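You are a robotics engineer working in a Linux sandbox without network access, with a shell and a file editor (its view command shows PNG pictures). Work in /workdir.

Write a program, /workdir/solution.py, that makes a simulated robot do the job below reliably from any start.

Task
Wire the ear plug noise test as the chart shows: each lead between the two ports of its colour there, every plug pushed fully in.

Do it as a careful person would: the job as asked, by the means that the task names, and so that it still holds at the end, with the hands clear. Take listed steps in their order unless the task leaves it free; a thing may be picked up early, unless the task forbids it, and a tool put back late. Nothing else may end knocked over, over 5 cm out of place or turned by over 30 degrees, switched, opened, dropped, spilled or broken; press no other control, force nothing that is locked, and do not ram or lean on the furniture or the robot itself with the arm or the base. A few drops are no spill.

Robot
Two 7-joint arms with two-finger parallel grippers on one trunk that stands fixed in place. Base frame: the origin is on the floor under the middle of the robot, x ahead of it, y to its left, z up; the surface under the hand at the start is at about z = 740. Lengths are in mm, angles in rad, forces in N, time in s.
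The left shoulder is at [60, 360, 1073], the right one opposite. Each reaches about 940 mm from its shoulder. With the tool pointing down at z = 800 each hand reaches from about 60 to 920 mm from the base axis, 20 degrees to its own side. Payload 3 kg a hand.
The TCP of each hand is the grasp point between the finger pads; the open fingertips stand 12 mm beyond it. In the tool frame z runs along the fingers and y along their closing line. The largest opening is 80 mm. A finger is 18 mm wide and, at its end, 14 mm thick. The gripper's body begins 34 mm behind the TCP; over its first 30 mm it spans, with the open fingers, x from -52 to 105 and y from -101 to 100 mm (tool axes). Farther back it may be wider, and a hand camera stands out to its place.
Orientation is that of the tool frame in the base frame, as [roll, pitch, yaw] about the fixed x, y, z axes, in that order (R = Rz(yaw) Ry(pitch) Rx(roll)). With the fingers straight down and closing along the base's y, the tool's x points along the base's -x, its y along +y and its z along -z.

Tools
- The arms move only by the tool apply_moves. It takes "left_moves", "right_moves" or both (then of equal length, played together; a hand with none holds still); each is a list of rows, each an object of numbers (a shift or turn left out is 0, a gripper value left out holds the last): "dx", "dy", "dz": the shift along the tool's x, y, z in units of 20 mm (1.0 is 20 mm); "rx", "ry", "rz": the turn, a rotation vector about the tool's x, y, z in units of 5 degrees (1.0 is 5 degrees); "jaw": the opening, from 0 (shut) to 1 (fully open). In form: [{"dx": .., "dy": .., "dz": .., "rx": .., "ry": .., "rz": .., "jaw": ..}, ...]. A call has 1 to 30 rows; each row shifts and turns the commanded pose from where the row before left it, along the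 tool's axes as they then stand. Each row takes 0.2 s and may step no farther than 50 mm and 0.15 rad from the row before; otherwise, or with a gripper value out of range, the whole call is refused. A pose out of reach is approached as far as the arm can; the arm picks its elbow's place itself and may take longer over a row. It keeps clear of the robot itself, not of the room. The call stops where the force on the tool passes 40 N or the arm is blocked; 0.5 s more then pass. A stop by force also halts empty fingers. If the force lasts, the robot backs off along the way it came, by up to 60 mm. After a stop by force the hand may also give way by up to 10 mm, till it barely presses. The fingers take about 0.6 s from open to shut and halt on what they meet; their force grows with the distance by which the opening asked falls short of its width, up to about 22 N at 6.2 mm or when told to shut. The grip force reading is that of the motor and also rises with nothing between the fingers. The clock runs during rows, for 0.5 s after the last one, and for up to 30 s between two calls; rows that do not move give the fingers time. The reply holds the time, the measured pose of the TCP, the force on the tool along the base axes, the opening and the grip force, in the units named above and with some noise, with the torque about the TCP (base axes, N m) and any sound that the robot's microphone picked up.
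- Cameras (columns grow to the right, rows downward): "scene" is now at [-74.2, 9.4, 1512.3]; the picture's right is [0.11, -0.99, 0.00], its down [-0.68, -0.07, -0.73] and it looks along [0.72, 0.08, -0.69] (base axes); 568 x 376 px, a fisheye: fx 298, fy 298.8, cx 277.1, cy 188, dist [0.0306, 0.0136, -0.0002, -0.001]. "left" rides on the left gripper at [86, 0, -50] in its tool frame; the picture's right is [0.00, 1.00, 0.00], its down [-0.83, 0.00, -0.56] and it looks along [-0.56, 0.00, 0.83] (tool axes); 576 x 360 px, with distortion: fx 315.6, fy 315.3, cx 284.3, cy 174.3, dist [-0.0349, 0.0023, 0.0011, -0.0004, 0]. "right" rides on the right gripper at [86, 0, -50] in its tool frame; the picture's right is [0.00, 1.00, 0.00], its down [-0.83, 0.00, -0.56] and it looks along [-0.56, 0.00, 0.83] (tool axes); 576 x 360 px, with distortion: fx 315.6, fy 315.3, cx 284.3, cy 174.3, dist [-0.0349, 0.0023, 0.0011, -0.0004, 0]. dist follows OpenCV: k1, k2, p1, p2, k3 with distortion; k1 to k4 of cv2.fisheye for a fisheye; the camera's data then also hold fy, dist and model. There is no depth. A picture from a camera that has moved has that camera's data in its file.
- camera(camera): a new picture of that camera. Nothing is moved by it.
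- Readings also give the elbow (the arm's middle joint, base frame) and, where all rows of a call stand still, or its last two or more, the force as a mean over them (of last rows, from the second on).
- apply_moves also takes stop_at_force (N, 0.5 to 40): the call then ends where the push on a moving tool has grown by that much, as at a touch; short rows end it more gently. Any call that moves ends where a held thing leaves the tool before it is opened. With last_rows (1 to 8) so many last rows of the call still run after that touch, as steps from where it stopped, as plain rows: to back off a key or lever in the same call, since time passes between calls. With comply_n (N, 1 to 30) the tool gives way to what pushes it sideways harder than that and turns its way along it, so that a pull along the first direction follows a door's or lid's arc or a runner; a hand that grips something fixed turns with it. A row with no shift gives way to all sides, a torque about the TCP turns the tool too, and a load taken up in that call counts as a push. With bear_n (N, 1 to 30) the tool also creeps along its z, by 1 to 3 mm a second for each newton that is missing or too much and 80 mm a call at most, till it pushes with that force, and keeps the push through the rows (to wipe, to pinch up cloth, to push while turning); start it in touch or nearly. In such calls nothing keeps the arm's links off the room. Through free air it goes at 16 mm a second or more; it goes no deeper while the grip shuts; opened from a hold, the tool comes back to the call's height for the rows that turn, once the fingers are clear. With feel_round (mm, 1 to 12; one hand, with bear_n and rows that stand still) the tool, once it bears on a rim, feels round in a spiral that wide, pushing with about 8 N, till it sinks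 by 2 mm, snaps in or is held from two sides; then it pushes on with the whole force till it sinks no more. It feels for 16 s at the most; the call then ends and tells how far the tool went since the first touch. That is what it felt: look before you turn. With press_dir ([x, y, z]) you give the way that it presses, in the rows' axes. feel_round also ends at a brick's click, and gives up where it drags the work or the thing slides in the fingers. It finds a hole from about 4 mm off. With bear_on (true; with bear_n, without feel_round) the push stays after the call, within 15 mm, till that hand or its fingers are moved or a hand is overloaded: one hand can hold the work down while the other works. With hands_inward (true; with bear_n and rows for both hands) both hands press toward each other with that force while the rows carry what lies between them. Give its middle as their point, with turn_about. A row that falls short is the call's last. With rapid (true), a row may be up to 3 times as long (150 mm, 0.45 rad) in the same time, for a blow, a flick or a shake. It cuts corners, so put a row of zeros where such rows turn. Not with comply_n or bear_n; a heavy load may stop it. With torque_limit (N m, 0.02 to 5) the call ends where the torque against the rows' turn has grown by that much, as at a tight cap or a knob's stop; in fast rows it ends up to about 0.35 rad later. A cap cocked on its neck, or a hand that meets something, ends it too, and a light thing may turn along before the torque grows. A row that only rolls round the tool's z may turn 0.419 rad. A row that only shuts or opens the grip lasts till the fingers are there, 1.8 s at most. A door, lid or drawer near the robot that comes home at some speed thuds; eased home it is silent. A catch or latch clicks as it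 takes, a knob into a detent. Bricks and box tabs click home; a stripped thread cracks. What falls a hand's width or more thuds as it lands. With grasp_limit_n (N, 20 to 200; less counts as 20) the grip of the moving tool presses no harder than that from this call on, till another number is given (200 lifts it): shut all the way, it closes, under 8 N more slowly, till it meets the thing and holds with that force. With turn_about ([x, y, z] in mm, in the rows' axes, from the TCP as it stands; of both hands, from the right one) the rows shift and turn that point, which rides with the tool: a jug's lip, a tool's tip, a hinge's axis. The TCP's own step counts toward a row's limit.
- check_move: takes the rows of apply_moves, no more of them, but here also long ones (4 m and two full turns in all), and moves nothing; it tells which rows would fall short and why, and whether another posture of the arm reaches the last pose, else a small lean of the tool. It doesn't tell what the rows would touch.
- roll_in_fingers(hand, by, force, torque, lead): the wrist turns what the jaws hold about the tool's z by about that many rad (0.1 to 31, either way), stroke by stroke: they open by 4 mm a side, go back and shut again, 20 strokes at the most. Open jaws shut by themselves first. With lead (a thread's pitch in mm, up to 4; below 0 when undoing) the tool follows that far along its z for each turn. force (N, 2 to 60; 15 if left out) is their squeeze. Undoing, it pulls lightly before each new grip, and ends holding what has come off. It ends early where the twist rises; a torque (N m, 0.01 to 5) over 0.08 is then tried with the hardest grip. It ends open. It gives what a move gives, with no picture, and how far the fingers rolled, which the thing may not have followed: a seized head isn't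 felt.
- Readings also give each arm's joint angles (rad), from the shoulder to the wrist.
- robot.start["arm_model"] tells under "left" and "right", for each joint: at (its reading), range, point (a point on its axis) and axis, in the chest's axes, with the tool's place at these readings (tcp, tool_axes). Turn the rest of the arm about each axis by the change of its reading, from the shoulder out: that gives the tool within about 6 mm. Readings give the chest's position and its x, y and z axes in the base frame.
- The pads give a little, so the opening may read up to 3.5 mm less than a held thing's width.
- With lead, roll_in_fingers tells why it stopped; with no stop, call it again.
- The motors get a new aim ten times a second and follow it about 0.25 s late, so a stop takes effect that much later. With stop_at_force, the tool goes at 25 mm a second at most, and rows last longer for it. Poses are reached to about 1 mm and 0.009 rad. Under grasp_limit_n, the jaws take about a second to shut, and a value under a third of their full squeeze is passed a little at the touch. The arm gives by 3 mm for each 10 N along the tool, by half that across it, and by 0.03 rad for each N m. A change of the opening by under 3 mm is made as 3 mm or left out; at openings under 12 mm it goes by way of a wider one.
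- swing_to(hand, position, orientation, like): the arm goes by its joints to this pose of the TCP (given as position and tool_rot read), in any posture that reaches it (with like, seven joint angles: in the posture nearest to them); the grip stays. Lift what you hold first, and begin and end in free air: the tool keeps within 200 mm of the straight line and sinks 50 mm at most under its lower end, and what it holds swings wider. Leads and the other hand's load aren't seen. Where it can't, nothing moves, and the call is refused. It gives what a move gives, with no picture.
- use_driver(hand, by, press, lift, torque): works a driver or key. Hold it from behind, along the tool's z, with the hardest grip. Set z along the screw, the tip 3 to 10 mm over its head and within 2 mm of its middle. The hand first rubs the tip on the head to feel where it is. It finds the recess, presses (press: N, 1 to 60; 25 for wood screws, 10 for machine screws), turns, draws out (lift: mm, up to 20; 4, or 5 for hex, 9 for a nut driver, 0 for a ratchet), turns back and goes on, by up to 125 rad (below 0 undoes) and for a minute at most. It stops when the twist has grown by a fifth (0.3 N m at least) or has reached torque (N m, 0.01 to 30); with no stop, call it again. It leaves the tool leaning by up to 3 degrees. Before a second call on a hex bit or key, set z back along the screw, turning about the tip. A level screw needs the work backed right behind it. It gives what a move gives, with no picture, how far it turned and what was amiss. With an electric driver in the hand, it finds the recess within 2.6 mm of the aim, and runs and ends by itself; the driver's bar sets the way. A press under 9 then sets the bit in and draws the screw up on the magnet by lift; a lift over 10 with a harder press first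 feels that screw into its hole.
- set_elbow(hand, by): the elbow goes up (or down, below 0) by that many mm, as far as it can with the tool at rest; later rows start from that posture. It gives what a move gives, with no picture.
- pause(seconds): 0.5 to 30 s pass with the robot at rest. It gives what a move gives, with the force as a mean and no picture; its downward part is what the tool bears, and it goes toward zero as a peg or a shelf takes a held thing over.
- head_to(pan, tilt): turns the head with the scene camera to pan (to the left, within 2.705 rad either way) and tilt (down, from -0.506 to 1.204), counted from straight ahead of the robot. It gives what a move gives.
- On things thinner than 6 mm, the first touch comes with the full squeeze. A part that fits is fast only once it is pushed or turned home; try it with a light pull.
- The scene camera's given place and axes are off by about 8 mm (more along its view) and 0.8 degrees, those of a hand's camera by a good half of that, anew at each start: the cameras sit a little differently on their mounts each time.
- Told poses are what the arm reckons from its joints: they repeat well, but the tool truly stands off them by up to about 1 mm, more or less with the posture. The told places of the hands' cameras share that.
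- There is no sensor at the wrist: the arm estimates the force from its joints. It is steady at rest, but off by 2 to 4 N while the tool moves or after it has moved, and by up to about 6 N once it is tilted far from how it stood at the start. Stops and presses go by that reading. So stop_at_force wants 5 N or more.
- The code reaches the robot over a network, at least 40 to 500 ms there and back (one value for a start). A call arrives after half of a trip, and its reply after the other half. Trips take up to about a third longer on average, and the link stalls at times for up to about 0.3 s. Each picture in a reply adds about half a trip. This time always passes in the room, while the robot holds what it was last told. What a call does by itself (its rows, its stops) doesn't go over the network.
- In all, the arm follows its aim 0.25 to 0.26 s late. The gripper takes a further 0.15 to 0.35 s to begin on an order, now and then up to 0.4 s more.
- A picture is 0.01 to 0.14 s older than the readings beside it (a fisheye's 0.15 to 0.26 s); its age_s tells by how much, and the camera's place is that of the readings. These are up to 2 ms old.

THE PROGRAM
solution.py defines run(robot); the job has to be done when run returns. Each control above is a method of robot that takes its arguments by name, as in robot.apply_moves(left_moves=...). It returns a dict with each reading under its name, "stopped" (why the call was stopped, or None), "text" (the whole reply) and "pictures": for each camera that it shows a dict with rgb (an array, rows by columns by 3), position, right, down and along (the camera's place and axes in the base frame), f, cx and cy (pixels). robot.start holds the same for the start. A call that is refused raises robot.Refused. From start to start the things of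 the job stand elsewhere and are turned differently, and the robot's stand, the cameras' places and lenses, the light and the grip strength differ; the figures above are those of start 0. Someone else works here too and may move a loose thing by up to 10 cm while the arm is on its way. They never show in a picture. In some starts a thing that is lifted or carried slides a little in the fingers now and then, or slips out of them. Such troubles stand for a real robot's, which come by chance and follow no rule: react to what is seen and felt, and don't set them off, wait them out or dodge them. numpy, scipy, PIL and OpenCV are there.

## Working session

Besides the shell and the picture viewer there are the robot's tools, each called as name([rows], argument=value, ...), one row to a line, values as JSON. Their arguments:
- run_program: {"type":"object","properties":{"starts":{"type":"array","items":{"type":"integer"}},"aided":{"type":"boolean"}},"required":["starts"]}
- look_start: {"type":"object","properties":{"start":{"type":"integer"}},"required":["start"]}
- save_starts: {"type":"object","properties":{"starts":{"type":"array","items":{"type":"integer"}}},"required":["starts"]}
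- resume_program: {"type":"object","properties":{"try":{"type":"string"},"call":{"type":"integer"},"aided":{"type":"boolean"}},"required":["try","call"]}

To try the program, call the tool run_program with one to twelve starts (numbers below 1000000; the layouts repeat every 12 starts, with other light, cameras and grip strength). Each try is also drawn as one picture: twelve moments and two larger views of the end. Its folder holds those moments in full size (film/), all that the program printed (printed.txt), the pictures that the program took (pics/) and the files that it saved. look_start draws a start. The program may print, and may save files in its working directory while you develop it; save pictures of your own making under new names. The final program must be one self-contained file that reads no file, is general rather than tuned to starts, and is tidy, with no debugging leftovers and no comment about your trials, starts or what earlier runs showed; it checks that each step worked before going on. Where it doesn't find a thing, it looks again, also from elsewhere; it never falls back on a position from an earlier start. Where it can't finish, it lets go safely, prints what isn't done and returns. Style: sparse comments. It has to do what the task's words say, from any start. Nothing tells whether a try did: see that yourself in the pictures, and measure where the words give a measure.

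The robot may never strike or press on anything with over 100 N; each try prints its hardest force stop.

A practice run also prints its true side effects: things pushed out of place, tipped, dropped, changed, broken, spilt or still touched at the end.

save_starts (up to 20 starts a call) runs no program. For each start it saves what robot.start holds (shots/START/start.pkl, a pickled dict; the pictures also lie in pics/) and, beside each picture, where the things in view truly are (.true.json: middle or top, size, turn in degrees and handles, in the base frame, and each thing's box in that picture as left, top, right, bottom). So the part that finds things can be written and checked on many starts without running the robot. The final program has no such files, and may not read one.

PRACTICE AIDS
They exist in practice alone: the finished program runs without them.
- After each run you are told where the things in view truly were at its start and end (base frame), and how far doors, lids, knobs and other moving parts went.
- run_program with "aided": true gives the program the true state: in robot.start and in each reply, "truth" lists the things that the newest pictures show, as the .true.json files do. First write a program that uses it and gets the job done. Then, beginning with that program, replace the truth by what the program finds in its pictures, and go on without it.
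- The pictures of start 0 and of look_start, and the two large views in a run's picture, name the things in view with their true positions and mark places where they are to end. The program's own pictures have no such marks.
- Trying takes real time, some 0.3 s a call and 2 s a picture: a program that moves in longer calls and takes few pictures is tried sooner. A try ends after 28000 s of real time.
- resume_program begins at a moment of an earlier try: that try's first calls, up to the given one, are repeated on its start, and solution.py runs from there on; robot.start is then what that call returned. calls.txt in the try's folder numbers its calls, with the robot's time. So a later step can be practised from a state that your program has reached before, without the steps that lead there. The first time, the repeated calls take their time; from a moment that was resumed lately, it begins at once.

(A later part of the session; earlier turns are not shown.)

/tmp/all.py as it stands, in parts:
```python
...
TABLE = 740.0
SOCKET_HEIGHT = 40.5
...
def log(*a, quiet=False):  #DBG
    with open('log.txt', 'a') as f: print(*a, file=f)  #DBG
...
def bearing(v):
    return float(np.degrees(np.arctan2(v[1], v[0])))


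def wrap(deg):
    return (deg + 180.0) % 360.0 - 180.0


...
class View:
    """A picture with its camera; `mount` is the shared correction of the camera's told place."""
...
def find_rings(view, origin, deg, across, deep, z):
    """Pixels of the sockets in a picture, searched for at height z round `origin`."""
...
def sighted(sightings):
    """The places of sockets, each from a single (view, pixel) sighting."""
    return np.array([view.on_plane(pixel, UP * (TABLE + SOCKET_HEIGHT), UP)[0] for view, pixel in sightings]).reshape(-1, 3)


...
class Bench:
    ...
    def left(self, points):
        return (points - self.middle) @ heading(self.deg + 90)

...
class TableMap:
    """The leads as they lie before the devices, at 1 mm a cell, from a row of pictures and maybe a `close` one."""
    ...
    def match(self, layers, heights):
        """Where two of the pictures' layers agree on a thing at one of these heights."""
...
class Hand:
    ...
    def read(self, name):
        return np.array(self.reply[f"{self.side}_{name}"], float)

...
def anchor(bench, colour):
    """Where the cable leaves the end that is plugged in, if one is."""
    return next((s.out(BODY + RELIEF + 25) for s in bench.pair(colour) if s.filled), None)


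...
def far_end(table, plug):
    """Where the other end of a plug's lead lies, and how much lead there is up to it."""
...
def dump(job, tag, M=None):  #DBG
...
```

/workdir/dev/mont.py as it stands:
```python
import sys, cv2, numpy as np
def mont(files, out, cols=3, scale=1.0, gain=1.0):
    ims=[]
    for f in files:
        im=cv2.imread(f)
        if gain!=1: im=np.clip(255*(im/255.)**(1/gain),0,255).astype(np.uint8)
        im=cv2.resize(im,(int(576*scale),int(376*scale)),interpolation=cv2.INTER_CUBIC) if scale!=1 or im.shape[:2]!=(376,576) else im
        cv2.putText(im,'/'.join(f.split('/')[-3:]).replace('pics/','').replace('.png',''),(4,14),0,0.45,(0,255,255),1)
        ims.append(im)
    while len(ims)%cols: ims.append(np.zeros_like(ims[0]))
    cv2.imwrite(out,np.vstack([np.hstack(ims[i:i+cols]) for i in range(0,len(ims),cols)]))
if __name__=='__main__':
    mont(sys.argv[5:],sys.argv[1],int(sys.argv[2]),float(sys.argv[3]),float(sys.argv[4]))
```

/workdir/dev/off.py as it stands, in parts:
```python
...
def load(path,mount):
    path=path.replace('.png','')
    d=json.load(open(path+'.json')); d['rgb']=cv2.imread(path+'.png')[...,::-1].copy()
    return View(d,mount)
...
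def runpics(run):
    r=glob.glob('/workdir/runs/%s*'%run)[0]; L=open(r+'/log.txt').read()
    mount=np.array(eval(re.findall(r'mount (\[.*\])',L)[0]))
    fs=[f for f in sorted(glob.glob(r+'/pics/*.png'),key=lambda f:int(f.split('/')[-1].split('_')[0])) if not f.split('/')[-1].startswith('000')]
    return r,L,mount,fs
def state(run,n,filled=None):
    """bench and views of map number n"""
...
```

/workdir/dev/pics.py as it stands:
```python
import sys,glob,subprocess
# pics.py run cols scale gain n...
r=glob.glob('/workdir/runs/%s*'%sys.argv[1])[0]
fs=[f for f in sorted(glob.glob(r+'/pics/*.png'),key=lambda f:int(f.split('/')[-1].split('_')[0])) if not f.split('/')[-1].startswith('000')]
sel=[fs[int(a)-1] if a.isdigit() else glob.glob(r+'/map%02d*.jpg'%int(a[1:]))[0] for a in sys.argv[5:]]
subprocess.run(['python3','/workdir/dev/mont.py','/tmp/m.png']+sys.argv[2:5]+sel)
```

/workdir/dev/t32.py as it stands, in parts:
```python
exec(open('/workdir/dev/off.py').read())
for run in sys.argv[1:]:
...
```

```bash
cd /workdir; cat > dev/lays.py <<'E'
import sys,glob,re,numpy as np
rows=[]
for d in sys.argv[1:]:
  for r in sorted(glob.glob('/workdir/runs/%s*'%d)):
    L=[l.rstrip() for l in open(r+'/log.txt')]; opts=None; n=0
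    for i,l in enumerate(L):
        if l.startswith('options'): opts=eval(l[8:])
        m=re.match(r'  lay (\w+) at \((.*)\) ?(regrip)?',l)
        if not m: continue
        n+=1
        if n>9: break
        c=m[1][0]; P=np.array(eval(m[2])); pin=L[i+1].split(); over=int(pin[pin.index('over')+1]); fwd=pin[pin.index('fwd')+1]; pl=np.array([float(pin[1]),float(pin[2])]); cost=pin[-1]
        mine=[o for o in opts if o[0]==c]; src=min(mine,key=lambda o:np.hypot(o[1]-pl[0],o[2]-pl[1]))
        j=next((k for k in range(i,len(L)) if L[k].startswith('options')),None)
        if j is None: continue
        seg=L[i:j]; sb=[s[8:40] for s in seg if s.startswith('SETBACK')]; done=any('pushed' in s for s in seg); held=[re.search(r'\[(.*)\]',s)[1].split()[0] for s in seg if s.startswith('  held')]
        nx=eval(L[j][8:]); new=[o for o in nx if o[0]==c]
        t='%s %s %-6s from(%4d,%3d,%4d) ov%4d %s c%-4s -> (%4d,%3d,%4d)'%(r[-11:].replace('start',''),c,'loose' if len(mine)==2 else 'anch',*src[1:4],over,fwd[0],cost,*P)
        if m[3] and done: t+=' REGRIP ok '+' '.join(held[:1])
        elif new:
            o=min(new,key=lambda o:np.hypot(o[1]-P[0],o[2]-P[1])); mid=P[:2]+10*np.array([np.sin(np.radians(P[2]+45)),-np.cos(np.radians(P[2]+45))])
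            t+=' %s got dl%4d do%4d da%4d %s'%('REGRIP' if m[3] else '',o[1]-mid[0],o[2]-mid[1],(o[3]-P[2]+180)%360-180,sb or '')
        else: t+=' GONE %s'%sb
        oth=[max([0]+[min([np.hypot(a[1]-b[1],a[2]-b[2]) for b in nx if b[0]==a[0]] or [999]) for a in opts if a[0]!=c])]
        print(t,'| others moved %d'%oth[0] if oth[0]>25 else '')
E
python3 dev/lays.py 027 021 020 | cut -c1-170
```

```text
027_73 b loose  from( 188, 30,  24) ov  36 T c4.9  -> ( 158,212,  39)  got dl -21 do  24 da  44  
027_73 r loose  from(-133, 70,-129) ov  28 T c4.4  -> ( -52,202,-125)  got dl  18 do   1 da   3  
027_73 b anch   from( 133,228,  81) ov -32 T c0.2  -> ( 187, 85, -21) REGRIP got dl   3 do  40 da  -8 ['the hand did not get to where it'] | others moved 279
027_73 b anch   from( 195,116, -29) ov  96 T c4.0  -> ( 217, 82,   3)  got dl -28 do  54 da -40 ['the blue lead is not in the fing'] 
027_73 y loose  from( -84, 23,-107) ov  56 T c3.5  -> (  -9, 69, -84)  got dl  11 do  10 da  48  
027_73 g anch   from( 230,209,  56) ov -35 T c0.8  -> ( 131,140,   4) REGRIP got dl   8 do  22 da   9 ['the green lead is not in the fin'] | others moved 113
027_73 g anch   from( 147,156,  13) ov -35 T c1.5  -> (  36,197,   9) REGRIP got dl  -8 do  -1 da -16 ['the green plug missed the batter'] | others moved 999
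027_74 b loose  from( 189, 60,  41) ov  28 T c4.9  -> (  40, 61, -21)  got dl 145 do  -5 da  21 ['the blue lead is not in the fing'] 
027_74 r loose  from(-135, 83,-134) ov  20 T c3.9  -> (  -1, 61, -72)  got dl  -5 do  13 da  18  
027_74 g loose  from( 177,170,  32) ov -20 T c2.1  -> ( 154,201,  30)  got dl  -9 do   3 da   2  
027_74 g anch   from( 148,206,  32) ov -20 T c0.7  -> ( 159,150,  15) REGRIP ok 0.3 
027_75 b loose  from(-274, 49,-134) ov -35 F c3.8  -> (-187,205,-123)  got dl   5 do   9 da  -9  
027_75 b loose  from( 170, 63,  59) ov  32 F c3.2  -> ( 174, 71, -13)  got dl   0 do   5 da -15  
027_75 g anch   from( 175,172,  39) ov -20 T c1.2  -> ( 165,134,  12) REGRIP ok -1.3 | others moved 35
027_76 b loose  from(-259, 38,-134) ov  68 T c6.6  -> ( -93, 78, -89)  got dl  42 do   6 da  69  
027_76 g anch   from( 152,158,  40) ov -35 T c1.8  -> (  91,219,  21) REGRIP ok 2.9 
027_77 b loose  from(-223, 60,-134) ov  48 T c4.8  -> (-235,138,-145)  got dl  11 do   6 da -12  
027_77 b loose  from( 205, 72,  56) ov  28 F c3.4  -> ( 126, 70, -11)  got dl  44 do   8 da  22  
027_77 g anch   from( 148,220,  41) ov -20 T c0.7  -> ( 154,167,  18) REGRIP ok 4.9 
027_78 b loose  from(-250, 37,-134) ov  68 T c5.6  -> (-203,188,-141)  got dl  30 do  25 da  11  
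027_78 b loose  from( 206, 53,  53) ov  36 F c5.1  -> ( 271,138,  34)  got dl   0 do   0 da   1  | others moved 47
027_78 b loose  from(-154,194, -89) ov -20 T c1.1  -> (-197,202,-144) REGRIP ok 2.2 
027_78 b anch   from( 248,127, 128) ov -20 F c1.4  -> ( 155,210,  13) GONE [] 
027_78 r loose  from( 207,151,  70) ov -20 T c-0.1 -> ( 199,131,  40) REGRIP ok 1.8 
027_78 g loose  from( -55, 35, -88) ov  76 T c5.1  -> ( 161,128,   6)  got dl-110 do  67 da-176  
027_78 b anch   from(  24,272, 126) ov 172 F c2.1  -> (  45,333,  81)  got dl-155 do -76 da  49  | others moved 182
027_78 b anch   from(-102,262, 130) ov 200 F c2.0  -> (  35,352,  88)  got dl-117 do -93 da  32  
027_78 b anch   from( -75,265, 120) ov 204 F c1.8  -> (  30,355,  90)  got dl-113 do -96 da  32  
027_79 b loose  from(-290, 74,-136) ov -29 F c5.0  -> (-140,231,-112)  got dl 212 do  53 da-113  
027_79 b anch   from( 147,268, 140) ov 236 F c2.8  -> (  54,363, 177)  got dl 114 do-102 da -36 ['the lead is caught on something'] 
027_79 b anch   from( 162,268, 141) ov 248 F c3.2  -> (  75,375, 172)  got dl  93 do-113 da -34 ['the blue lead is not in the fing'] 
027_79 b anch   from( 162,269, 138) ov 196 F c3.1  -> (   3,317,-167)  got dl 188 do -53 da -65  
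027_79 b anch   from( 183,269, 128) ov 192 F c2.2  -> ( 254,342,  86)  got dl -78 do -79 da  43 ['the blue lead is not in the fing'] 
027_79 b anch   from( 183,269, 129) ov 192 F c3.7  -> ( 254,342,  86)  got dl -77 do -81 da  33 ['the blue lead is not in the fing'] 
027_79 b anch   from( 184,267, 119) ov 260 F c3.8  -> (  95,385, 168)  got dl  94 do-126 da -48 ['the blue lead is not in the fing'] 
027_79 b anch   from( 184,267, 120) ov 244 F c4.8  -> (  65,369, 174)  got dl 125 do-109 da -53 ['the blue lead is not in the fing'] 
027_79 b anch   from( 184,267, 121) ov 196 F c5.2  -> ( 241,346,  89)  got dl -64 do -85 da  30 ['the blue lead is not in the fing'] 
027_80 r loose  from(-136, 38,-131) ov  48 T c5.3  -> ( -14,115, -95)  got dl  -5 do  37 da -13  
027_80 r loose  from( 310, 22,  29) ov  52 T c6.6  -> ( 267,116, -17)  got dl  19 do  28 da  21  | others moved 30
027_80 r loose  from( -27,141, -96) ov -20 T c0.2  -> ( -18, 65, -65) REGRIP ok -1.9 
027_80 r anch   from( 266,139,  32) ov -17 T c0.5  -> ( 186,107,  -5) REGRIP ok 13. 
027_80 g loose  from(-161,146,-124) ov -29 T c0.1  -> ( -97,215,-110) REGRIP got dl -13 do   5 da -25 ['the green lead is not in the fin'] 
027_80 y loose  from(-181,182,-141) ov  24 T c2.8  -> (  -4, 68, -52)  got dl   2 do   6 da   4  
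027_81 b loose  from( 183, 51,  42) ov  40 T c6.6  -> (  30, 59, -15)  got dl -30 do   2 da -58  
027_81 b loose  from(-250, 85,-114) ov 128 T c7.6  -> (-294, 95,-104)  got dl  51 do -24 da  28  
027_81 b loose  from( 101, 32,  -5) ov -14 T c2.5  -> (  25, 57, -25) REGRIP got dl  71 do  -8 da  -4 ['the hand did not get to where it'] 
027_81 r loose  from( 168, 97,  43) ov -26 T c0.9  -> (  84,104,   0) REGRIP ok -4.9 
027_82 b loose  from(-243, 35,-129) ov  68 T c4.9  -> (-222,142,-144)  got dl  27 do  16 da -22  
027_82 b loose  from( 216, 90,  71) ov  20 F c3.4  -> ( 228,215,  40)  got dl  -4 do   3 da   3  
027_82 r loose  from( 179,125,  62) ov -20 T c-0.0 -> (  87,108,   0) REGRIP ok 0.2 
027_82 g loose  from( 186,174,  40) ov -20 T c1.0  -> ( 162,197,  29)  got dl  -7 do   3 da   9  
027_82 y loose  from(-121,190,-147) ov -20 T c1.5  -> ( -66,226,-125) REGRIP ok 4.6 
027_83 b loose  from( 171, 32,  32) ov  36 T c4.5  -> ( 132,209,  47)  got dl -14 do  27 da  41  
027_83 b loose  from(-287, 70,-147) ov  48 T c4.8  -> (-238,120, -83)  got dl  -8 do  24 da -23  
027_83 b loose  from(-253,137,-106) ov -35 T c2.1  -> (-205,186, -80) REGRIP ok -11.1 
027_83 r loose  from( 312, 73,  39) ov  20 T c3.5  -> ( 282,204,  41)  got dl -12 do   3 da   8  
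027_83 g anch   from( 178,143,  47) ov -20 T c1.2  -> ( 143,200,  24) REGRIP got dl  11 do   1 da  16 ['the green lead is not in the fin'] 
027_83 y loose  from(-126,186,-131) ov -14 T c0.5  -> ( -13,134, -81) REGRIP ok 4.3 
021_57 b loose  from( 182, 51,  41) ov  32 T c6.6  -> (   9,118, -11)  got dl -26 do   8 da -45  
021_57 b loose  from(-268, 67,-113) ov -20 T c3.3  -> ( 348,194,  11) REGRIP ok -0.6 
021_57 b anch   from(  17,139, -18) ov -20 T c2.4  -> ( 105, 60, -41) REGRIP ok 0.2 
021_57 r loose  from( 168, 98,  46) ov  28 T c2.2  -> (  95,104,   5)  got dl   1 do  27 da  29  
021_57 r loose  from(-305, 70,-118) ov -17 T c0.9  -> (-264,111, -90) REGRIP ok 0.2 
021_57 r anch   from( 118,126,  15) ov -35 T c0.5  -> ( 241,119,  20) REGRIP ok -2.6 
021_57 b anch   from( 165,  7, -45) ov  68 T c3.8  -> ( 271,138,  16) GONE ['the fingers met something above '] 
021_61 b loose  from( 187, 31,  23) ov  36 T c4.5  -> ( 152,210,  34)  got dl -20 do  30 da  47  
021_61 r loose  from(-133, 70,-130) ov  24 T c3.3  -> ( -76,208,-136)  got dl  15 do  -1 da   5  
021_61 b loose  from(-288, 89,-124) ov -20 T c0.5  -> (-259,164, -96) REGRIP got dl -38 do -13 da -10 ['the blue lead is not in the fing'] 
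021_61 b anch   from(-213,170,-125) ov -35 T c2.3  -> ( -64,110, -76) REGRIP got dl   8 do  11 da   0 ['the fingers met something above '] | others moved 147
021_61 b anch   from( -61,113, -76) ov -26 T c-0.8 -> (-128,182,-107) REGRIP ok -0.8 | others moved 26
021_61 r loose  from( 336, 55,  22) ov  28 T c4.9  -> (-259, 72, -62)  got dl  39 do  33 da -13  
021_61 y loose  from( -84, 26,-109) ov  68 T c3.8  -> (-100,201,-140)  got dl  21 do -63 da  35  | others moved 137
021_61 y loose  from( -88,138,-105) ov -20 T c1.7  -> (-172,196,-138)  got dl  17 do   0 da  -1  
021_61 r loose  from(-211,110, -75) ov -23 T c-1.0 -> (-279, 60, -43) REGRIP got dl  51 do  50 da -21 ['the red plug has slipped in the '] | others moved 36
021_66 b loose  from(-250, 36,-133) ov  72 T c5.3  -> (-203,184,-138)  got dl  26 do  42 da -23  
021_66 b loose  from( 211, 48,  52) ov  56 T c5.2  -> ( 136, 61, -30)  got dl -28 do  22 da -38  
021_66 b loose  from( 110, 74, -68) ov -23 T c-1.0 -> ( 110, 60, -40) REGRIP got dl  -8 do   3 da -34 ['the blue plug has slipped in the'] 
021_66 b anch   from( 153, 75, -31) ov  20 T c1.8  -> ( 269,134,  13)  got dl-124 do -53 da -43 ['the blue lead is not in the fing'] 
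021_66 b anch   from( 153, 75, -30) ov  36 T c2.0  -> ( 276,134,  15)  got dl-131 do -54 da -45 ['the blue lead is not in the fing'] 
021_66 b anch   from( 153, 75, -30) ov  20 T c3.3  -> ( 269,134,  13)  got dl-124 do -53 da -43 ['the blue lead is not in the fing'] 
021_66 b anch   from( 153, 75, -30) ov  36 T c3.5  -> ( 276,134,  15)  got dl-132 do -53 da -45 ['the blue lead is not in the fing'] 
021_66 b anch   from( 152, 76, -30) ov 108 T c4.6  -> ( 276,134,  15)  got dl-194 do  36 da  60 ['the lead is caught on something'] 
021_66 b anch   from( 140, 79, -67) ov  16 T c1.5  -> ( 269,134,  13)  got dl-132 do -50 da -72 ['the lead is caught on something'] 
020_45 b loose  from(-275, 72,-139) ov  32 F c5.1  -> (-224,163,-130)  got dl   3 do   0 da   8  | others moved 29
020_45 b loose  from( 186, 31,  39) ov  64 T c4.3  -> (  79, 60, -31)  got dl   9 do  15 da   0  
020_45 b anch   from(-194,171, -96) ov -26 T c2.6  -> ( -31,231,-113)  got dl  10 do   5 da  29  
020_45 r anch   from( 202, 90,  24) ov 136 T c5.7  -> ( 109, 61, -30)  got dl -12 do  83 da -13 ['the blue plug did not seat in th', 'the blue plug did not seat in th', '
020_45 r anch   from(  99,135, -43) ov -23 T c1.7  -> ( 219,151,  19)  got dl-128 do -11 da -61 ['the fingers met something above '] 
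020_45 r anch   from(  99,135, -42) ov -23 T c3.2  -> ( 219,147,  18)  got dl-127 do  -7 da -59 ['the fingers met something above '] 
020_45 r anch   from( 100,135, -41) ov -23 T c4.7  -> ( 219,151,  19)  got dl  -9 do   3 da  -2  
020_45 g loose  from( 187,111,  21) ov -14 T c1.9  -> ( 296,197,   8)  got dl  -3 do  11 da  46  
020_45 g anch   from( 196,176,  36) ov -29 T c2.2  -> (  47,139,  -8)  got dl  -1 do -11 da   3  
020_49 r loose  from(-135, 70,-131) ov  28 T c3.2  -> ( -88,197,-140)  got dl -14 do   6 da  14  
020_49 b loose  from( 179, 38,   1) ov 160 T c7.7  -> ( 164,220,  42)  got dl -35 do -20 da -47  | others moved 96
020_49 y loose  from( -85, 27,-109) ov  28 T c4.1  -> (  40,109, -67)  got dl   7 do  20 da  -4  
020_49 r loose  from( 227, 22,  18) ov  28 T c4.2  -> ( 344,129,  31)  got dl -12 do  -4 da  -7  
020_49 r anch   from(-173,160,-114) ov -35 T c0.6  -> (-194,170,-106)  got dl   8 do   4 da  -9  
020_49 y loose  from(  45,137, -21) ov -23 T c1.8  -> ( -98,190,-105)  got dl 125 do   8 da  79 ['the lead is caught on something', 'the fingers met something at the', 't
020_49 y loose  from(  19,193, -26) ov  16 T c1.6  -> (-126,155, -90)  got dl  13 do   7 da  19  
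020_52 b loose  from( 201, 55,  46) ov  40 T c5.2  -> ( 110,228,  44)  got dl -12 do -11 da -11  
020_52 b loose  from(-261, 32, -86) ov  20 T c4.0  -> (-192, 60, -56)  got dl   1 do   9 da   4  
020_52 r loose  from( 212,107,  45) ov -23 F c1.0  -> ( 100,103,  -7)  got dl  -4 do   8 da   0  
020_52 r anch   from(-275, 90,-112) ov -14 T c1.5  -> (-255,111,-110)  got dl   6 do   1 da  -3  
020_52 g anch   from( 122,155,  37) ov -23 T c6.9  -> (   5,140,   1)  got dl  -7 do   4 da   0  
020_54 r loose  from( 227, 86,  42) ov  20 T c2.9  -> ( 194,200,  47)  got dl -13 do   9 da  11  
020_54 b loose  from( 210, 37,  40) ov  44 T c3.9  -> ( 164,105,  30)  got dl -12 do   0 da  -3  
020_54 b loose  from(-224, 27,-101) ov  20 T c2.1  -> (-250,181,-121)  got dl  12 do   6 da   3  
020_54 g loose  from( -61, 51,-110) ov  24 T c2.2  -> ( 103, 73, -18)  got dl  -3 do  11 da  -1  
020_54 r loose  from(-251, 97,-136) ov  36 T c2.5  -> (-243,172,-117)  got dl -16 do   3 da  20  
```

```bash
cd /workdir; grep -n "picture\|lay \|SETBACK\|MAP" runs/027_start73/log.txt | sed -n '/lay blue at (187/,+8p' | cut -c1-100;  python3 dev/pics.py 027_start78 3 0.75 1.5 42 43 44 45 46 47
```

```text
305:  lay blue at (187, 85, -21) regrip
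307:   play 1 {} [632.  390.1 752.7] F [ 1.4  1.9 -0.1] op 13.7 q [ 0.3  0.7 -0.3  2.1  0.4  0.5  1.
308:   play 25 {'stop_at_force': 9} [777.7 313.2 776.7] F [0.3 0.  0.3] op 13.7 q [ 0.1  0.9 -0.   1
309:  picture 49 left
310:   play 5 {'stop_at_force': 8} [776.8 313.5 767.4] F [-1.1 -0.5  1.2] op 13.7 q [ 0.1  0.9 -0.  
311:   play 1 {} [776.7 313.5 767.7] F [0.7 0.8 1.6] op 24.6 q [ 0.1  0.9 -0.   1.4 -0.   0.8 -0.3] 
312:   play 6 {} [757.8 321.2 761.7] F [-3.  -1.8  9.7] op 24.6 q [-0.2  0.9  0.3  1.9  0.1 -0.1 -0.
313:   play 1 {} [758.  321.4 762. ] F [-5.5  0.1 14.4] op 24.6 q [-0.2  0.9  0.3  1.9  0.1 -0.1 -0.
314:   play 2 {} [757.8 321.3 761.7] F [-6.   0.8 20.3] op 24.6 q [-0.2  0.9  0.3  1.9  0.1 -0.1 -0.
```

View /tmp/m.png

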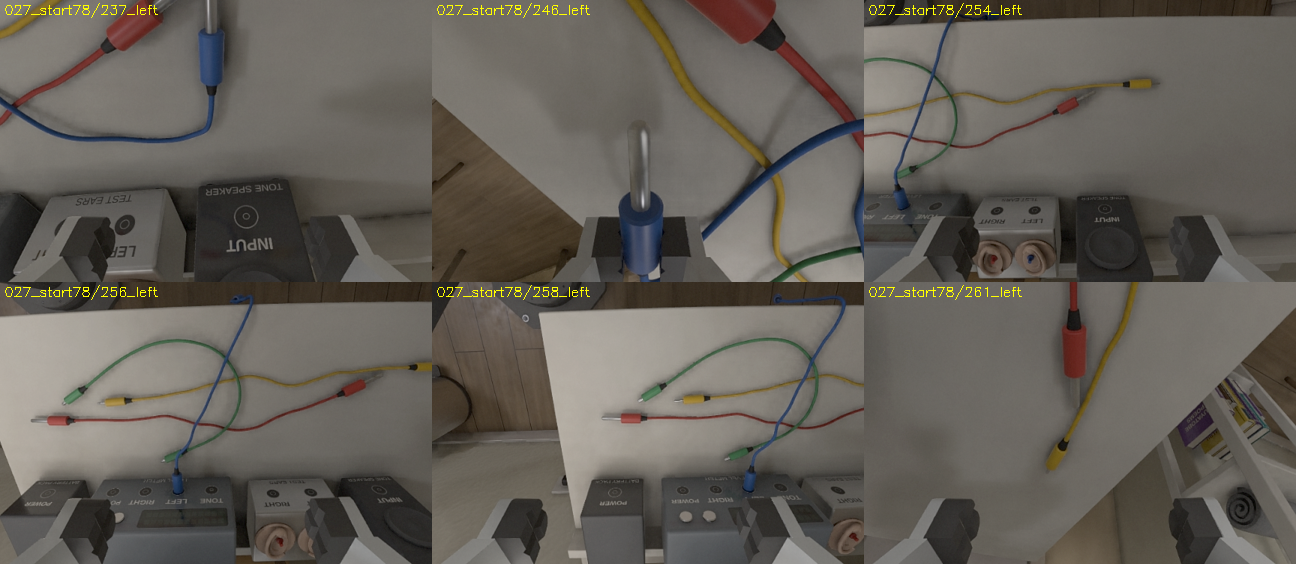

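```bash
cd /workdir; for r in 73 80 83 76; do grep -A3 "regrip: off" runs/027_start$r/log.txt | sed -E 's/ +/ /g; s/q \[[^]]*\]//; s/F \[[^]]*\]//' | grep -v "^--" | paste - - - - | cut -c1-220 | sed "s/^/$r /"; done
```

```text
73  regrip: off [-0.7 0.4 0.9]	 picture 88 left	 grip green 122.0 148.0 4 skew -52 tilt 31 behind 27 -> battery pack POWER back 0	 play 1 {} [677.7 316.8 756.4]  op 16.8  
73  regrip: off [ 0.2 -0.2 0.7]	 picture 95 left	 grip green 26.0 204.0 9 skew -1 tilt 31 behind 27 -> battery pack POWER back 0	 play 1 {} [570.3 291.2 755.5]  op 10.5  
80  regrip: off [-0.3 -0.4 -0. ]	 picture 36 left	 grip red -14.0 76.0 -65 skew 30 tilt 31 behind 27 -> level meter RIGHT back 0	 play 1 {} [659.1 60.3 754.9]  op 13.7  
80  regrip: off [-0.2 -0. 0.1]	 picture 71 left	 grip red 178.0 116.0 -5 skew -38 tilt 31 behind 27 -> test ears RIGHT back 0	 play 1 {} [770.8 222.5 755. ]  op 13.5  
80  regrip: off [0.3 0.9 0.3]	 picture 86 left	 grip green -86.0 220.0 -110 skew 14 tilt 31 behind 27 -> level meter POWER back 0	 play 1 {} [508.4 116.5 755.5]  op 5.4  
83  regrip: off [-0.8 0.2 -0. ]	 picture 42 left	 grip blue -198.0 196.0 -80 skew 26 tilt 31 behind 27 -> level meter LEFT back 0	 play 1 {} [448.5 29.8 754.9]  op 13.9  
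83  regrip: off [ 0.1 -0.3 0.2]	 picture 89 left	 grip green 132.0 204.0 24 skew -22 tilt 31 behind 27 -> battery pack POWER back 0	 play 1 {} [683.6 261.7 756.9]  op 2.0  
83  regrip: off [-0.3 -0.3 0.2]	 picture 135 left	 grip yellow -6.0 144.0 -81 skew 49 tilt 31 behind 27 -> level meter TONE back 0	 play 1 {} [624.3 123.5 755. ]  op 10.6  
76  regrip: off [-0.2 -0.2 0.1]	 picture 68 left	 grip green 80.0 224.0 21 skew -20 tilt 31 behind 27 -> battery pack POWER back 0	 play 1 {} [631.4 309.4 755. ]  op 10.5  
```

```bash
cd /workdir; python3 dev/pics.py 027_start73 4 0.56 1.2 87 88 94 95; cp /tmp/m.png /tmp/a.png; python3 dev/pics.py 027_start80 4 0.56 1.2 70 71 85 86; cp /tmp/m.png /tmp/b.png; python3 dev/pics.py 027_start83 4 0.56 1.2 41 42 88 89; python3 -c "
import cv2,numpy as np
cv2.imwrite('/tmp/m.png',np.vstack([cv2.imread('/tmp/%s.png'%n) for n in 'abm']))"
```

```text
(no output)
```

View /tmp/m.png

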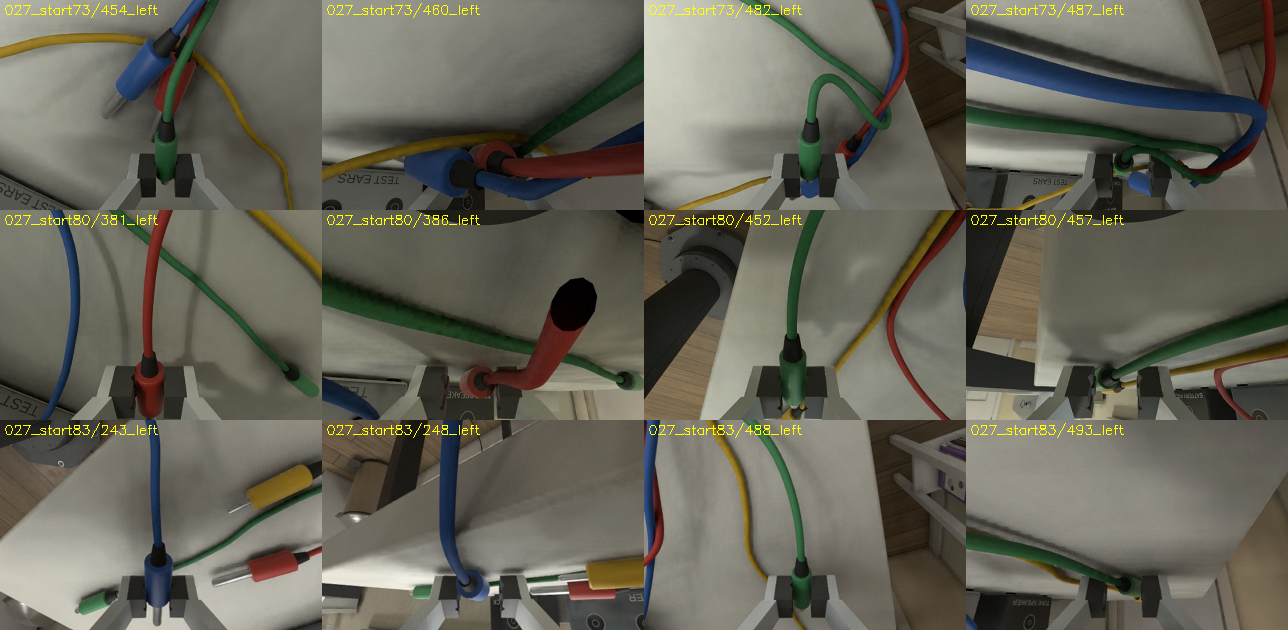

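```bash
cd /workdir; cat > dev/lays2.py <<'E'
exec(open('/workdir/dev/off.py').read())
out=[]
for d in sys.argv[1:]:
  for r in sorted(glob.glob('/workdir/runs/%s*'%d)):
    L=[l.rstrip() for l in open(r+'/log.txt')]; n=0; run=r.split('/')[-1]
    for i,l in enumerate(L):
        if l.startswith('MAP'): mp=int(l[7:9])
        m=re.match(r'  lay (\w+) at \((.*)\) ?(regrip)?',l)
        if not m: continue
        n+=1
        if n>7: break
        c=m[1]; P=np.array(eval(m[2])); pin=L[i+1].split(); over=int(pin[pin.index('over')+1]); fwd=pin[pin.index('fwd')+1]=='True'; pl=np.array([float(pin[1]),float(pin[2])]); hd=float(pin[pin.index('deg')+1])
        j=next((k for k in range(i,len(L)) if L[k].startswith('options')),None)
        if j is None or m[3] or over>130 or any(s.startswith('SETBACK') for s in L[i:j]): continue
        try: b,views,st=state(run,mp)
        except Exception as e: continue
        M=TableMap(b,views[:3],views[3] if len(views)>3 else None); LO=lambda p: np.stack([b.left(p),b.out(p)],-1)
        mine=[p for p in M.plugs if p.colour==c]
        if not mine: continue
        p=min(mine,key=lambda p:np.linalg.norm(LO(p.middle)-pl)); root,length=far_end(M,p)
        k=max(over//4,0); cd=p.deg if over<0 or len(p.cable)<k+3 else bearing(p.cable[max(k-2,0)]-p.cable[k+2])
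        new=[o for o in eval(L[j][8:]) if o[0]==c[0]]
        out.append(dict(run=run,c=c,P=P,over=over,fwd=fwd,skew=wrap(hd+180*(not fwd)-cd),root=LO(root),loose=anchor(b,c) is None,cable=LO(p.cable),src=(*LO(p.middle),p.deg),new=new,deg=b.deg))
pickle.dump(out,open('/tmp/lays.pkl','wb')); print(len(out))
E
time python3 dev/lays2.py 027 021 020 019 018 017 2>&1 | tail -3
cat > dev/lays3.py <<'E'
import pickle,numpy as np
W=lambda a:(a+180)%360-180
T=[]
for d in pickle.load(open('/tmp/lays.pkl','rb')):
    P=d['P']; ch=P[:2]-d['root']; span=np.linalg.norm(ch); u=ch/span; s=np.sign(u[0]); nrm=np.array([u[1],-u[0]])*s  # inward normal
    mid=d['cable'][20:70]
    if len(mid)<5: continue
    inside=((mid-d['root'])@nrm).mean()
    ang=lambda deg: np.degrees(np.arctan2(np.cos(np.radians(deg-d['deg'])), s*np.sin(np.radians(deg-d['deg']))))  # + = inward
    al=np.degrees(np.arctan2(-u[1],s*u[0]))
    if d['new']:
        o=min(d['new'],key=lambda o:np.hypot(o[1]-P[0],o[2]-P[1])); got='got %4.0f do %3.0f'%(W(ang(o[3])-al),o[2]-P[1]+10*np.cos(np.radians(P[2]-d['deg'])))
    else: got='GONE'
    T.append((inside,'%s %s %s ov%4d %s skew%4d(in) out %3d span %3.0f inside %4.0f plan %4.0f %s'%(d['run'].replace('start',''),d['c'][0],'L' if d['loose'] else 'A',d['over'],'FT'[d['fwd']],-s*d['skew'],P[1],span,inside,W(ang(P[2])-al),got)))
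for t in sorted(T): print(t[1])
E
python3 dev/lays3.py
```

```text
68
027_81 b L ov 128 T skew  45(in) out  95 span 302 inside -121 plan   40 got   68 do -25
020_45 r A ov -23 T skew   0(in) out 151 span 341 inside -121 plan   39 got   41 do   3
019_42 b L ov -23 T skew   0(in) out  64 span 345 inside -113 plan   51 GONE
020_49 r A ov -35 T skew   1(in) out 170 span 302 inside -112 plan   52 got   43 do   5
019_42 b L ov -23 T skew  14(in) out  64 span 341 inside -110 plan   52 GONE
027_80 y L ov  24 T skew   0(in) out  68 span 311 inside  -92 plan   59 got   63 do   7
019_42 b A ov  28 T skew -24(in) out 101 span 222 inside  -84 plan   71 GONE
020_52 b L ov  20 T skew  24(in) out  60 span 338 inside  -84 plan   53 got   57 do  10
020_54 g L ov  24 T skew -25(in) out  73 span 340 inside  -82 plan   53 got   54 do  12
027_78 g L ov  76 T skew   0(in) out 128 span 371 inside  -73 plan   35 got -149 do  67
019_34 y L ov -23 T skew  -3(in) out 103 span 346 inside  -56 plan   47 GONE
020_52 r A ov -14 T skew  30(in) out 111 span 352 inside  -53 plan   35 got   32 do   1
020_49 y L ov  16 T skew   0(in) out 155 span 373 inside  -51 plan   43 got   62 do   7
019_34 g A ov -23 T skew -83(in) out 190 span 363 inside  -45 plan   29 GONE
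027_74 r L ov  20 T skew  45(in) out  61 span 328 inside  -30 plan   56 got   74 do  14
020_52 g A ov -23 T skew   0(in) out 140 span 278 inside  -29 plan   59 got   59 do   5
019_34 r L ov  20 T skew  27(in) out 159 span 320 inside  -19 plan   53 GONE
019_42 r L ov -23 T skew   1(in) out  82 span 348 inside  -14 plan   51 GONE
020_45 b L ov  64 T skew  58(in) out  60 span 326 inside  -12 plan   56 got   56 do  16
027_73 y L ov  56 T skew  25(in) out  69 span 374 inside  -10 plan   37 got   85 do  11
027_80 r L ov  52 T skew  43(in) out 116 span 296 inside   -7 plan   55 got   34 do  29
020_54 b L ov  20 T skew  24(in) out 181 span 418 inside   -6 plan   24 got   27 do   6
019_42 b L ov  80 T skew  44(in) out  65 span 347 inside   -3 plan   50 GONE
020_52 r L ov -23 F skew   0(in) out 103 span 348 inside   -2 plan   50 got   50 do   9
027_81 b L ov  40 T skew  44(in) out  59 span 306 inside    0 plan   56 got  114 do   3
021_57 r L ov  28 T skew  25(in) out 104 span 387 inside    3 plan   38 got    9 do  27
027_74 g L ov -20 T skew   1(in) out 201 span 434 inside    7 plan   13 got   11 do   3
018_30 g L ov  92 T skew -24(in) out 136 span 441 inside    9 plan   -0 GONE
027_82 g L ov -20 T skew   0(in) out 197 span 435 inside   14 plan   13 got    4 do   4
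020_49 y L ov  28 T skew  44(in) out 109 span 317 inside   15 plan   58 got   54 do  20
020_45 b A ov -26 T skew   0(in) out 231 span 251 inside   15 plan   65 got   94 do   6
018_30 g L ov -23 T skew   0(in) out 155 span 417 inside   23 plan   26 GONE
027_77 b L ov  28 F skew -56(in) out  70 span 366 inside   25 plan   43 got   21 do   8
027_76 b L ov  68 T skew  68(in) out  78 span 294 inside   27 plan   52 got  121 do   6
019_42 y L ov -23 T skew   0(in) out 191 span 438 inside   30 plan    4 GONE
027_75 b L ov  32 F skew -58(in) out  71 span 391 inside   38 plan   35 got   50 do   5
021_66 b L ov  56 T skew  69(in) out  61 span 362 inside   39 plan   46 got   84 do  23
020_54 b L ov  44 T skew  57(in) out 105 span 419 inside   40 plan   24 got   27 do  -0
027_77 b L ov  48 T skew  58(in) out 138 span 479 inside   40 plan    0 got  -12 do   6
027_80 r L ov  48 T skew  69(in) out 115 span 336 inside   50 plan   48 got   35 do  38
021_57 b L ov  32 T skew  57(in) out 118 span 290 inside   53 plan   64 got  109 do   8
020_45 b L ov  32 F skew -58(in) out 163 span 423 inside   55 plan   22 got   30 do   1
020_49 r L ov  28 T skew  46(in) out 129 span 511 inside   55 plan   -0 got    7 do  -5
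027_83 b L ov  48 T skew  57(in) out 120 span 384 inside   56 plan   36 got   13 do  25
020_49 r L ov  28 T skew  44(in) out 197 span 433 inside   57 plan   15 got   29 do   6
027_82 b L ov  68 T skew  69(in) out 142 span 440 inside   59 plan    0 got  -22 do  17
019_34 b L ov  68 T skew  70(in) out 135 span 434 inside   59 plan    9 GONE
021_61 r L ov  24 T skew  44(in) out 208 span 424 inside   61 plan   21 got   26 do  -1
018_22 b L ov  28 F skew -58(in) out 123 span 275 inside   62 plan   67 GONE
027_73 r L ov  28 T skew  45(in) out 202 span 401 inside   63 plan   32 got   35 do   2
020_54 r L ov  36 T skew  44(in) out 172 span 434 inside   65 plan   12 got   32 do   3
027_78 b A ov -20 F skew   0(in) out 210 span 255 inside   66 plan   65 GONE
020_54 r L ov  20 T skew  24(in) out 200 span 436 inside   68 plan   11 got   -0 do  10
019_42 b L ov  48 F skew -68(in) out 168 span 430 inside   68 plan   17 GONE
021_61 y L ov  68 T skew  25(in) out 201 span 451 inside   81 plan    0 got   35 do -64
027_83 r L ov  20 T skew  45(in) out 204 span 435 inside   83 plan   13 got    5 do   3
021_61 b L ov  36 T skew  57(in) out 210 span 423 inside   86 plan   22 got  -25 do  31
027_73 b L ov  36 T skew  58(in) out 212 span 428 inside   87 plan   17 got  -27 do  24
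021_66 b L ov  72 T skew  69(in) out 184 span 431 inside   87 plan   16 got   -7 do  43
027_78 b L ov  68 T skew  68(in) out 188 span 431 inside   89 plan   13 got   24 do  26
027_83 b L ov  36 T skew  58(in) out 209 span 433 inside   91 plan   12 got  -29 do  27
027_75 b L ov -35 F skew -30(in) out 205 span 398 inside   97 plan   34 got   25 do   9
027_78 b L ov  36 F skew -69(in) out 138 span 461 inside  108 plan   -0 got   -1 do   1
020_52 b L ov  40 T skew  59(in) out 228 span 414 inside  110 plan   27 got   38 do -12
027_79 b L ov -29 F skew -29(in) out 231 span 346 inside  114 plan   51 got  -62 do  54
027_82 b L ov  20 F skew -44(in) out 215 span 436 inside  125 plan   11 got    8 do   4
021_61 r L ov  28 T skew -43(in) out  72 span 366 inside  173 plan   41 got   28 do  34
real	1m14.786s
user	1m12.154s
sys	0m2.022s
```

```bash
cd /workdir; cat > /tmp/blur.py <<'E'
import glob,cv2,numpy as np
from scipy import ndimage
R=[]
for r in sorted(glob.glob('/workdir/runs/02[017]_*'))+sorted(glob.glob('/workdir/runs/01[6-9]_*')):
    fs=sorted(glob.glob(r+'/pics/0*_left.png'))[1:4]; v=[]
    for f in fs:
        g=cv2.imread(f).astype(np.float32).mean(2)
        a=ndimage.gaussian_gradient_magnitude(g,0.8); b=ndimage.gaussian_gradient_magnitude(g,2.5)
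        m=(b==ndimage.maximum_filter(b,5))&(b>np.percentile(b,93))
        q=np.median(ndimage.maximum_filter(a,3)[m]/b[m]); s2=(2.5**2-q*q*0.64)/(q*q-1)
        n=np.median(np.abs(g-cv2.medianBlur(g,3)))
        v.append((np.sqrt(max(s2,0)),np.median(g),np.mean(np.abs(g-cv2.medianBlur(g,3)))))
    if v: R.append((*np.mean(v,0),r[-11:]))
for x in sorted(R): print('%.2f %3.0f %.2f %s'%x,end=' | ')
E
python3 /tmp/blur.py
```

```text
0.00  93 1.18 016_start17 | 0.14  79 1.09 020_start45 | 0.18  89 1.03 020_start52 | 0.27  90 0.70 019_start33 | 0.32  76 0.95 021_start57 | 0.39  91 0.71 016_start12 | 0.39  87 0.85 021_start61 | 0.40  75 0.69 020_start54 | 0.42  77 0.62 027_start73 | 0.43  79 0.72 027_start81 | 0.43  80 0.78 027_start82 | 0.44  87 0.58 027_start80 | 0.45 107 0.72 027_start76 | 0.46  66 0.55 027_start78 | 0.48  66 0.89 020_start49 | 0.49  95 1.06 018_start22 | 0.52  72 0.53 /017_start1 | 0.54  90 0.62 019_start34 | 0.55  84 0.86 018_start30 | 0.61  88 0.62 027_start83 | 0.62  79 0.67 027_start79 | 0.62  73 1.16 /017_start0 | 0.65  84 0.43 027_start75 | 0.71  70 0.52 016_start18 | 0.71  70 0.52 017_start18 | 0.73  94 1.25 027_start77 | 0.73  73 0.40 019_start40 | 0.74  96 0.57 018_start28 | 0.75  89 1.09 021_start66 | 0.79  80 1.06 016_start16 | 0.80  80 1.07 017_start16 | 0.84  98 0.61 027_start74 | 0.93  86 1.20 019_start42 | 0.96  91 0.55 027_start72 | 
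```

```bash
cd /workdir; cat > /tmp/t.py <<'E'
exec(open('/workdir/dev/off.py').read())
def blurred(f,mount,s):
    path=f.replace('.png',''); d=json.load(open(path+'.json')); im=cv2.imread(f)[...,::-1].astype(np.float32)
    if s: im=cv2.GaussianBlur(im,(0,0),s)+np.random.randn(*im.shape)*1.0
    d['rgb']=np.clip(im,0,255); return View(d,mount)
for run in ('027_start74','027_start77'):
  r,L,mount,fs=runpics(run); b,_,_=state(run,1)
  for s in (0,0.7,1.0):
    S={so.name:[] for so in b.sockets}
    for f in fs[4:10]:
        v=blurred(f,mount,s)
        for px,l,sc in find_rings(v,b.middle,b.deg,440,130,TABLE+SOCKET_HEIGHT):
            p=sighted([(v,px)])[0]; so=min(b.sockets,key=lambda q:np.linalg.norm(q.place-p))
            if l>0.8: S.setdefault(so.name if np.linalg.norm(so.place-p)<26 else 'false',[]).append(int(sc*100))
    print(run,s,[sorted(x)[::-1] for x in S.values()])
E
python3 /tmp/t.py; grep -h "^sockets" runs/027*/log.txt | cut -c1-40 | tr '\n' ' '
```

```text
027_start74 0 [[99, 99, 72], [99, 99, 96, 90, 89], [99, 99, 92, 69], [98, 97, 94, 56], [99, 98, 97, 53], [99, 98, 87], [99, 98, 80], [93, 73], [65, 63, 56, 54, 46, 46, 46, 43, 43]]
027_start74 0.7 [[99, 98, 53], [99, 98, 89, 87, 75], [99, 98, 82, 60], [97, 91, 81, 47], [98, 94, 93, 41], [99, 95, 75], [97, 96, 69], [89, 64], [63, 58, 54, 50, 42, 41, 40]]
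027_start74 1.0 [[97, 96, 45], [98, 95, 87, 77, 57], [98, 96, 65, 51], [93, 83, 69, 41], [96, 88, 87], [98, 90, 63], [95, 92, 58], [84, 56], [55, 50, 50, 47, 40]]
027_start77 0 [[50, 47], [58, 44], [60, 50], [66, 49, 45], [61, 58, 53], [58, 49, 41], [62, 60], [44]]
027_start77 0.7 [[], [42], [47], [51], [46, 41, 40], [43], [50, 46], []]
027_start77 1.0 [[], [], [], [42], [], [], [40], []]
sockets [2, 5, 6, 4, 5, 3, 4, 3] mount [ sockets [3, 4, 4, 4, 5, 5, 3, 3] mount [ sockets [2, 5, 3, 3, 3, 3, 3] mount [-1. sockets [5, 10, 7, 6, 7, 7, 6, 3] mount  sockets [3, 3, 4, 4, 3, 4, 3, 2] mount [ sockets [2, 3, 4, 4, 3, 3, 5, 3] mount [ sockets [3, 3, 4, 4, 5, 4, 3, 4] mount [ sockets [2, 5, 6, 3, 4, 3, 3, 5] mount [ sockets [4, 4, 5, 4, 4, 4, 3, 2] mount [ sockets [2, 3, 4, 3, 4, 4, 4, 2] mount [ sockets [3, 3, 3, 4, 3, 4, 3, 3] mount [ sockets [3, 5, 7, 6, 6, 6, 5, 4] mount [ sockets [3, 3, 4, 4, 5, 6, 5, 4] mount [ sockets [2, 3, 3, 3, 4, 4, 3, 2] mount [ sockets [3, 3, 4, 4, 4, 6, 3, 3] mount [ sockets [3, 6, 6, 4, 4, 4, 3, 4] mount [ sockets [3, 4, 4, 6, 6, 6, 5, 4] mount [ sockets [3, 4, 4, 3, 5, 6, 6, 3] mount [ sockets [4, 6, 4, 4, 6, 6, 3, 3] mount [ sockets [2, 5, 6, 4, 4, 4, 3, 3] mount [ sockets [4, 6, 6, 5, 6, 4, 5, 3] mount [ sockets [3, 3, 4, 3, 3, 3, 2, 2] mount [ sockets [3, 4, 4, 4, 4, 4, 3, 3] mount [ 
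```

```bash
cd /workdir; python3 - <<'E'
import glob,re
n=0;first=0
for r in sorted(glob.glob('runs/027*')):
    seq=[];pre=''
    for l in open(r+'/log.txt'):
        if l.startswith('  press in'): pre='P'
        if l.startswith('  poke'): pre=''
        if l.startswith('  push ['):
            f=re.findall(r'\[(.*?)\]',l); d=f[0].split()[0]; F=f[-1].split(); seq.append('%s:%s(%s,%s)%s'%(d,F[0],F[1],F[2],'S'*('snap' in l)))
        if l.startswith('  pushed'):
            n+=1
            if len(seq)!=1 or 'snap' not in l: print(r[-2:],pre,' '.join(seq),'|',l.strip()[7:])
            else: first+=1
            seq=[]
print(n,first)
E
```

```text
73   | level meter LEFT  slid -28.9 short 8.5
74  -0.1:-10.9(1.1,-1.2) 1.6:-14.9(0.7,-0.2)S | test ears RIGHT snap slid -2.4 short 0.0
74  -4.:-20.8(1.7,1.2) -3.2:-25.(1.8,0.3) 2.1:-23.1(3.,0.6)S | level meter POWER snap slid -1.9 short 0.0
74  -5.5:-26.5(-4.7,1.1) -0.9:-22.2(0.4,0.4)S | speaker INPUT snap slid -4.9 short 0.0
75  -1.1:-16.1(-0.6,1.) 1.6:-14.6(0.1,0.5)S | test ears LEFT snap slid -2.4 short 0.0
75  -0.5:-11.2(3.2,-1.2) 2.4:-11.4(4.4,-0.6)S | level meter LEFT snap slid -1.6 short 0.0
75  0.6:-10.5(1.9,0.3) 2.5:-14.6(1.8,3.2)S | level meter RIGHT snap slid -1.5 short 0.0
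75  -2.1:-15.7(1.6,1.4) 1.7:-14.6(1.4,0.3)S | level meter POWER snap slid -2.3 short 0.6
75  -1.1:-17.(1.,-1.9) 2.7:-14.7(-1.6,-2.7)S | level meter TONE snap slid -1.3 short 0.0
75  -4.2:-24.3(-2.5,1.6) -2.7:-29.5(-3.6,2.6) 3.:-22.9(-3.4,0.7)S | speaker INPUT snap slid -1.0 short 0.9
76   | speaker INPUT  slid -12.5 short 0.0
76 P -5.6:-27.7(-12.4,7.2) -3.4:-29.7(-11.,6.) -0.:-28.4(-7.5,3.1) 4.2:-32.2(-9.3,3.2) | speaker INPUT  slid 1.0 short 0.0
77  -7.7:-10.2(-1.6,1.9) | level meter LEFT  slid -11.7 short 5.1
77   | test ears RIGHT  slid -9.3 short 0.0
77 P -1.6:-14.7(-3.4,1.6) 2.2:-10.1(-2.5,-0.1) 6.1:-14.8(-0.2,-1.)S | test ears RIGHT snap slid 2.1 short 0.0
78  -14.2:-8.9(0.,3.1) | level meter RIGHT  slid -18.2 short 11.5
80  -17.3:-21.5(-4.7,4.7) | level meter LEFT  slid -21.3 short 11.1
80 P  | level meter LEFT  slid -10.3 short 0.0
80  -0.2:-10.5(-1.6,-0.8) 2.1:-13.1(-2.2,-3.7)S | test ears RIGHT snap slid -1.9 short 0.0
80   | speaker INPUT  slid -10.4 short 0.0
80 P -5.:-27.7(-11.2,3.4) -2.3:-28.1(-9.1,2.2) 1.7:-25.8(-6.7,1.1) | speaker INPUT  slid 0.6 short 0.0
80 P  | speaker INPUT  slid -9.1 short 0.0
80 P -5.7:-25.7(-9.9,2.5) 0.3:-24.4(-3.1,4.)S | speaker INPUT snap slid -3.7 short 0.0
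81  -9.1:-13.7(1.3,-3.) | level meter RIGHT  slid -13.1 short 4.7
81  -3.9:-22.3(3.,-0.7) -2.1:-26.7(2.,-0.9)S | battery pack POWER snap slid -6.1 short 0.0
83  -10.:-12.9(-2.3,1.2) | level meter LEFT  slid -14.0 short 6.9
83  -2.8:-24.1(-2.4,2.5) -2.2:-29.1(-1.9,1.4) -0.3:-32.1(-1.2,-0.3) 5.1:-34.2(-4.1,-2.3) 13.7:-33.6(-3.6,-2.5) | battery pack POWER  slid 10.0 short 0.0
83 P  | battery pack POWER  slid -16.9 short 0.0
83 P  | battery pack POWER snap slid -13.4 short 0.0
83 P  | battery pack POWER  slid -13.2 short 0.0
83 P  | battery pack POWER  slid -12.6 short 0.0
83 P  | battery pack POWER  slid -12.4 short 0.0
83  -4.4:-29.(-10.,4.3) -3.9:-33.1(-10.3,3.7) | speaker INPUT  slid -5.5 short 0.0
93 60
```

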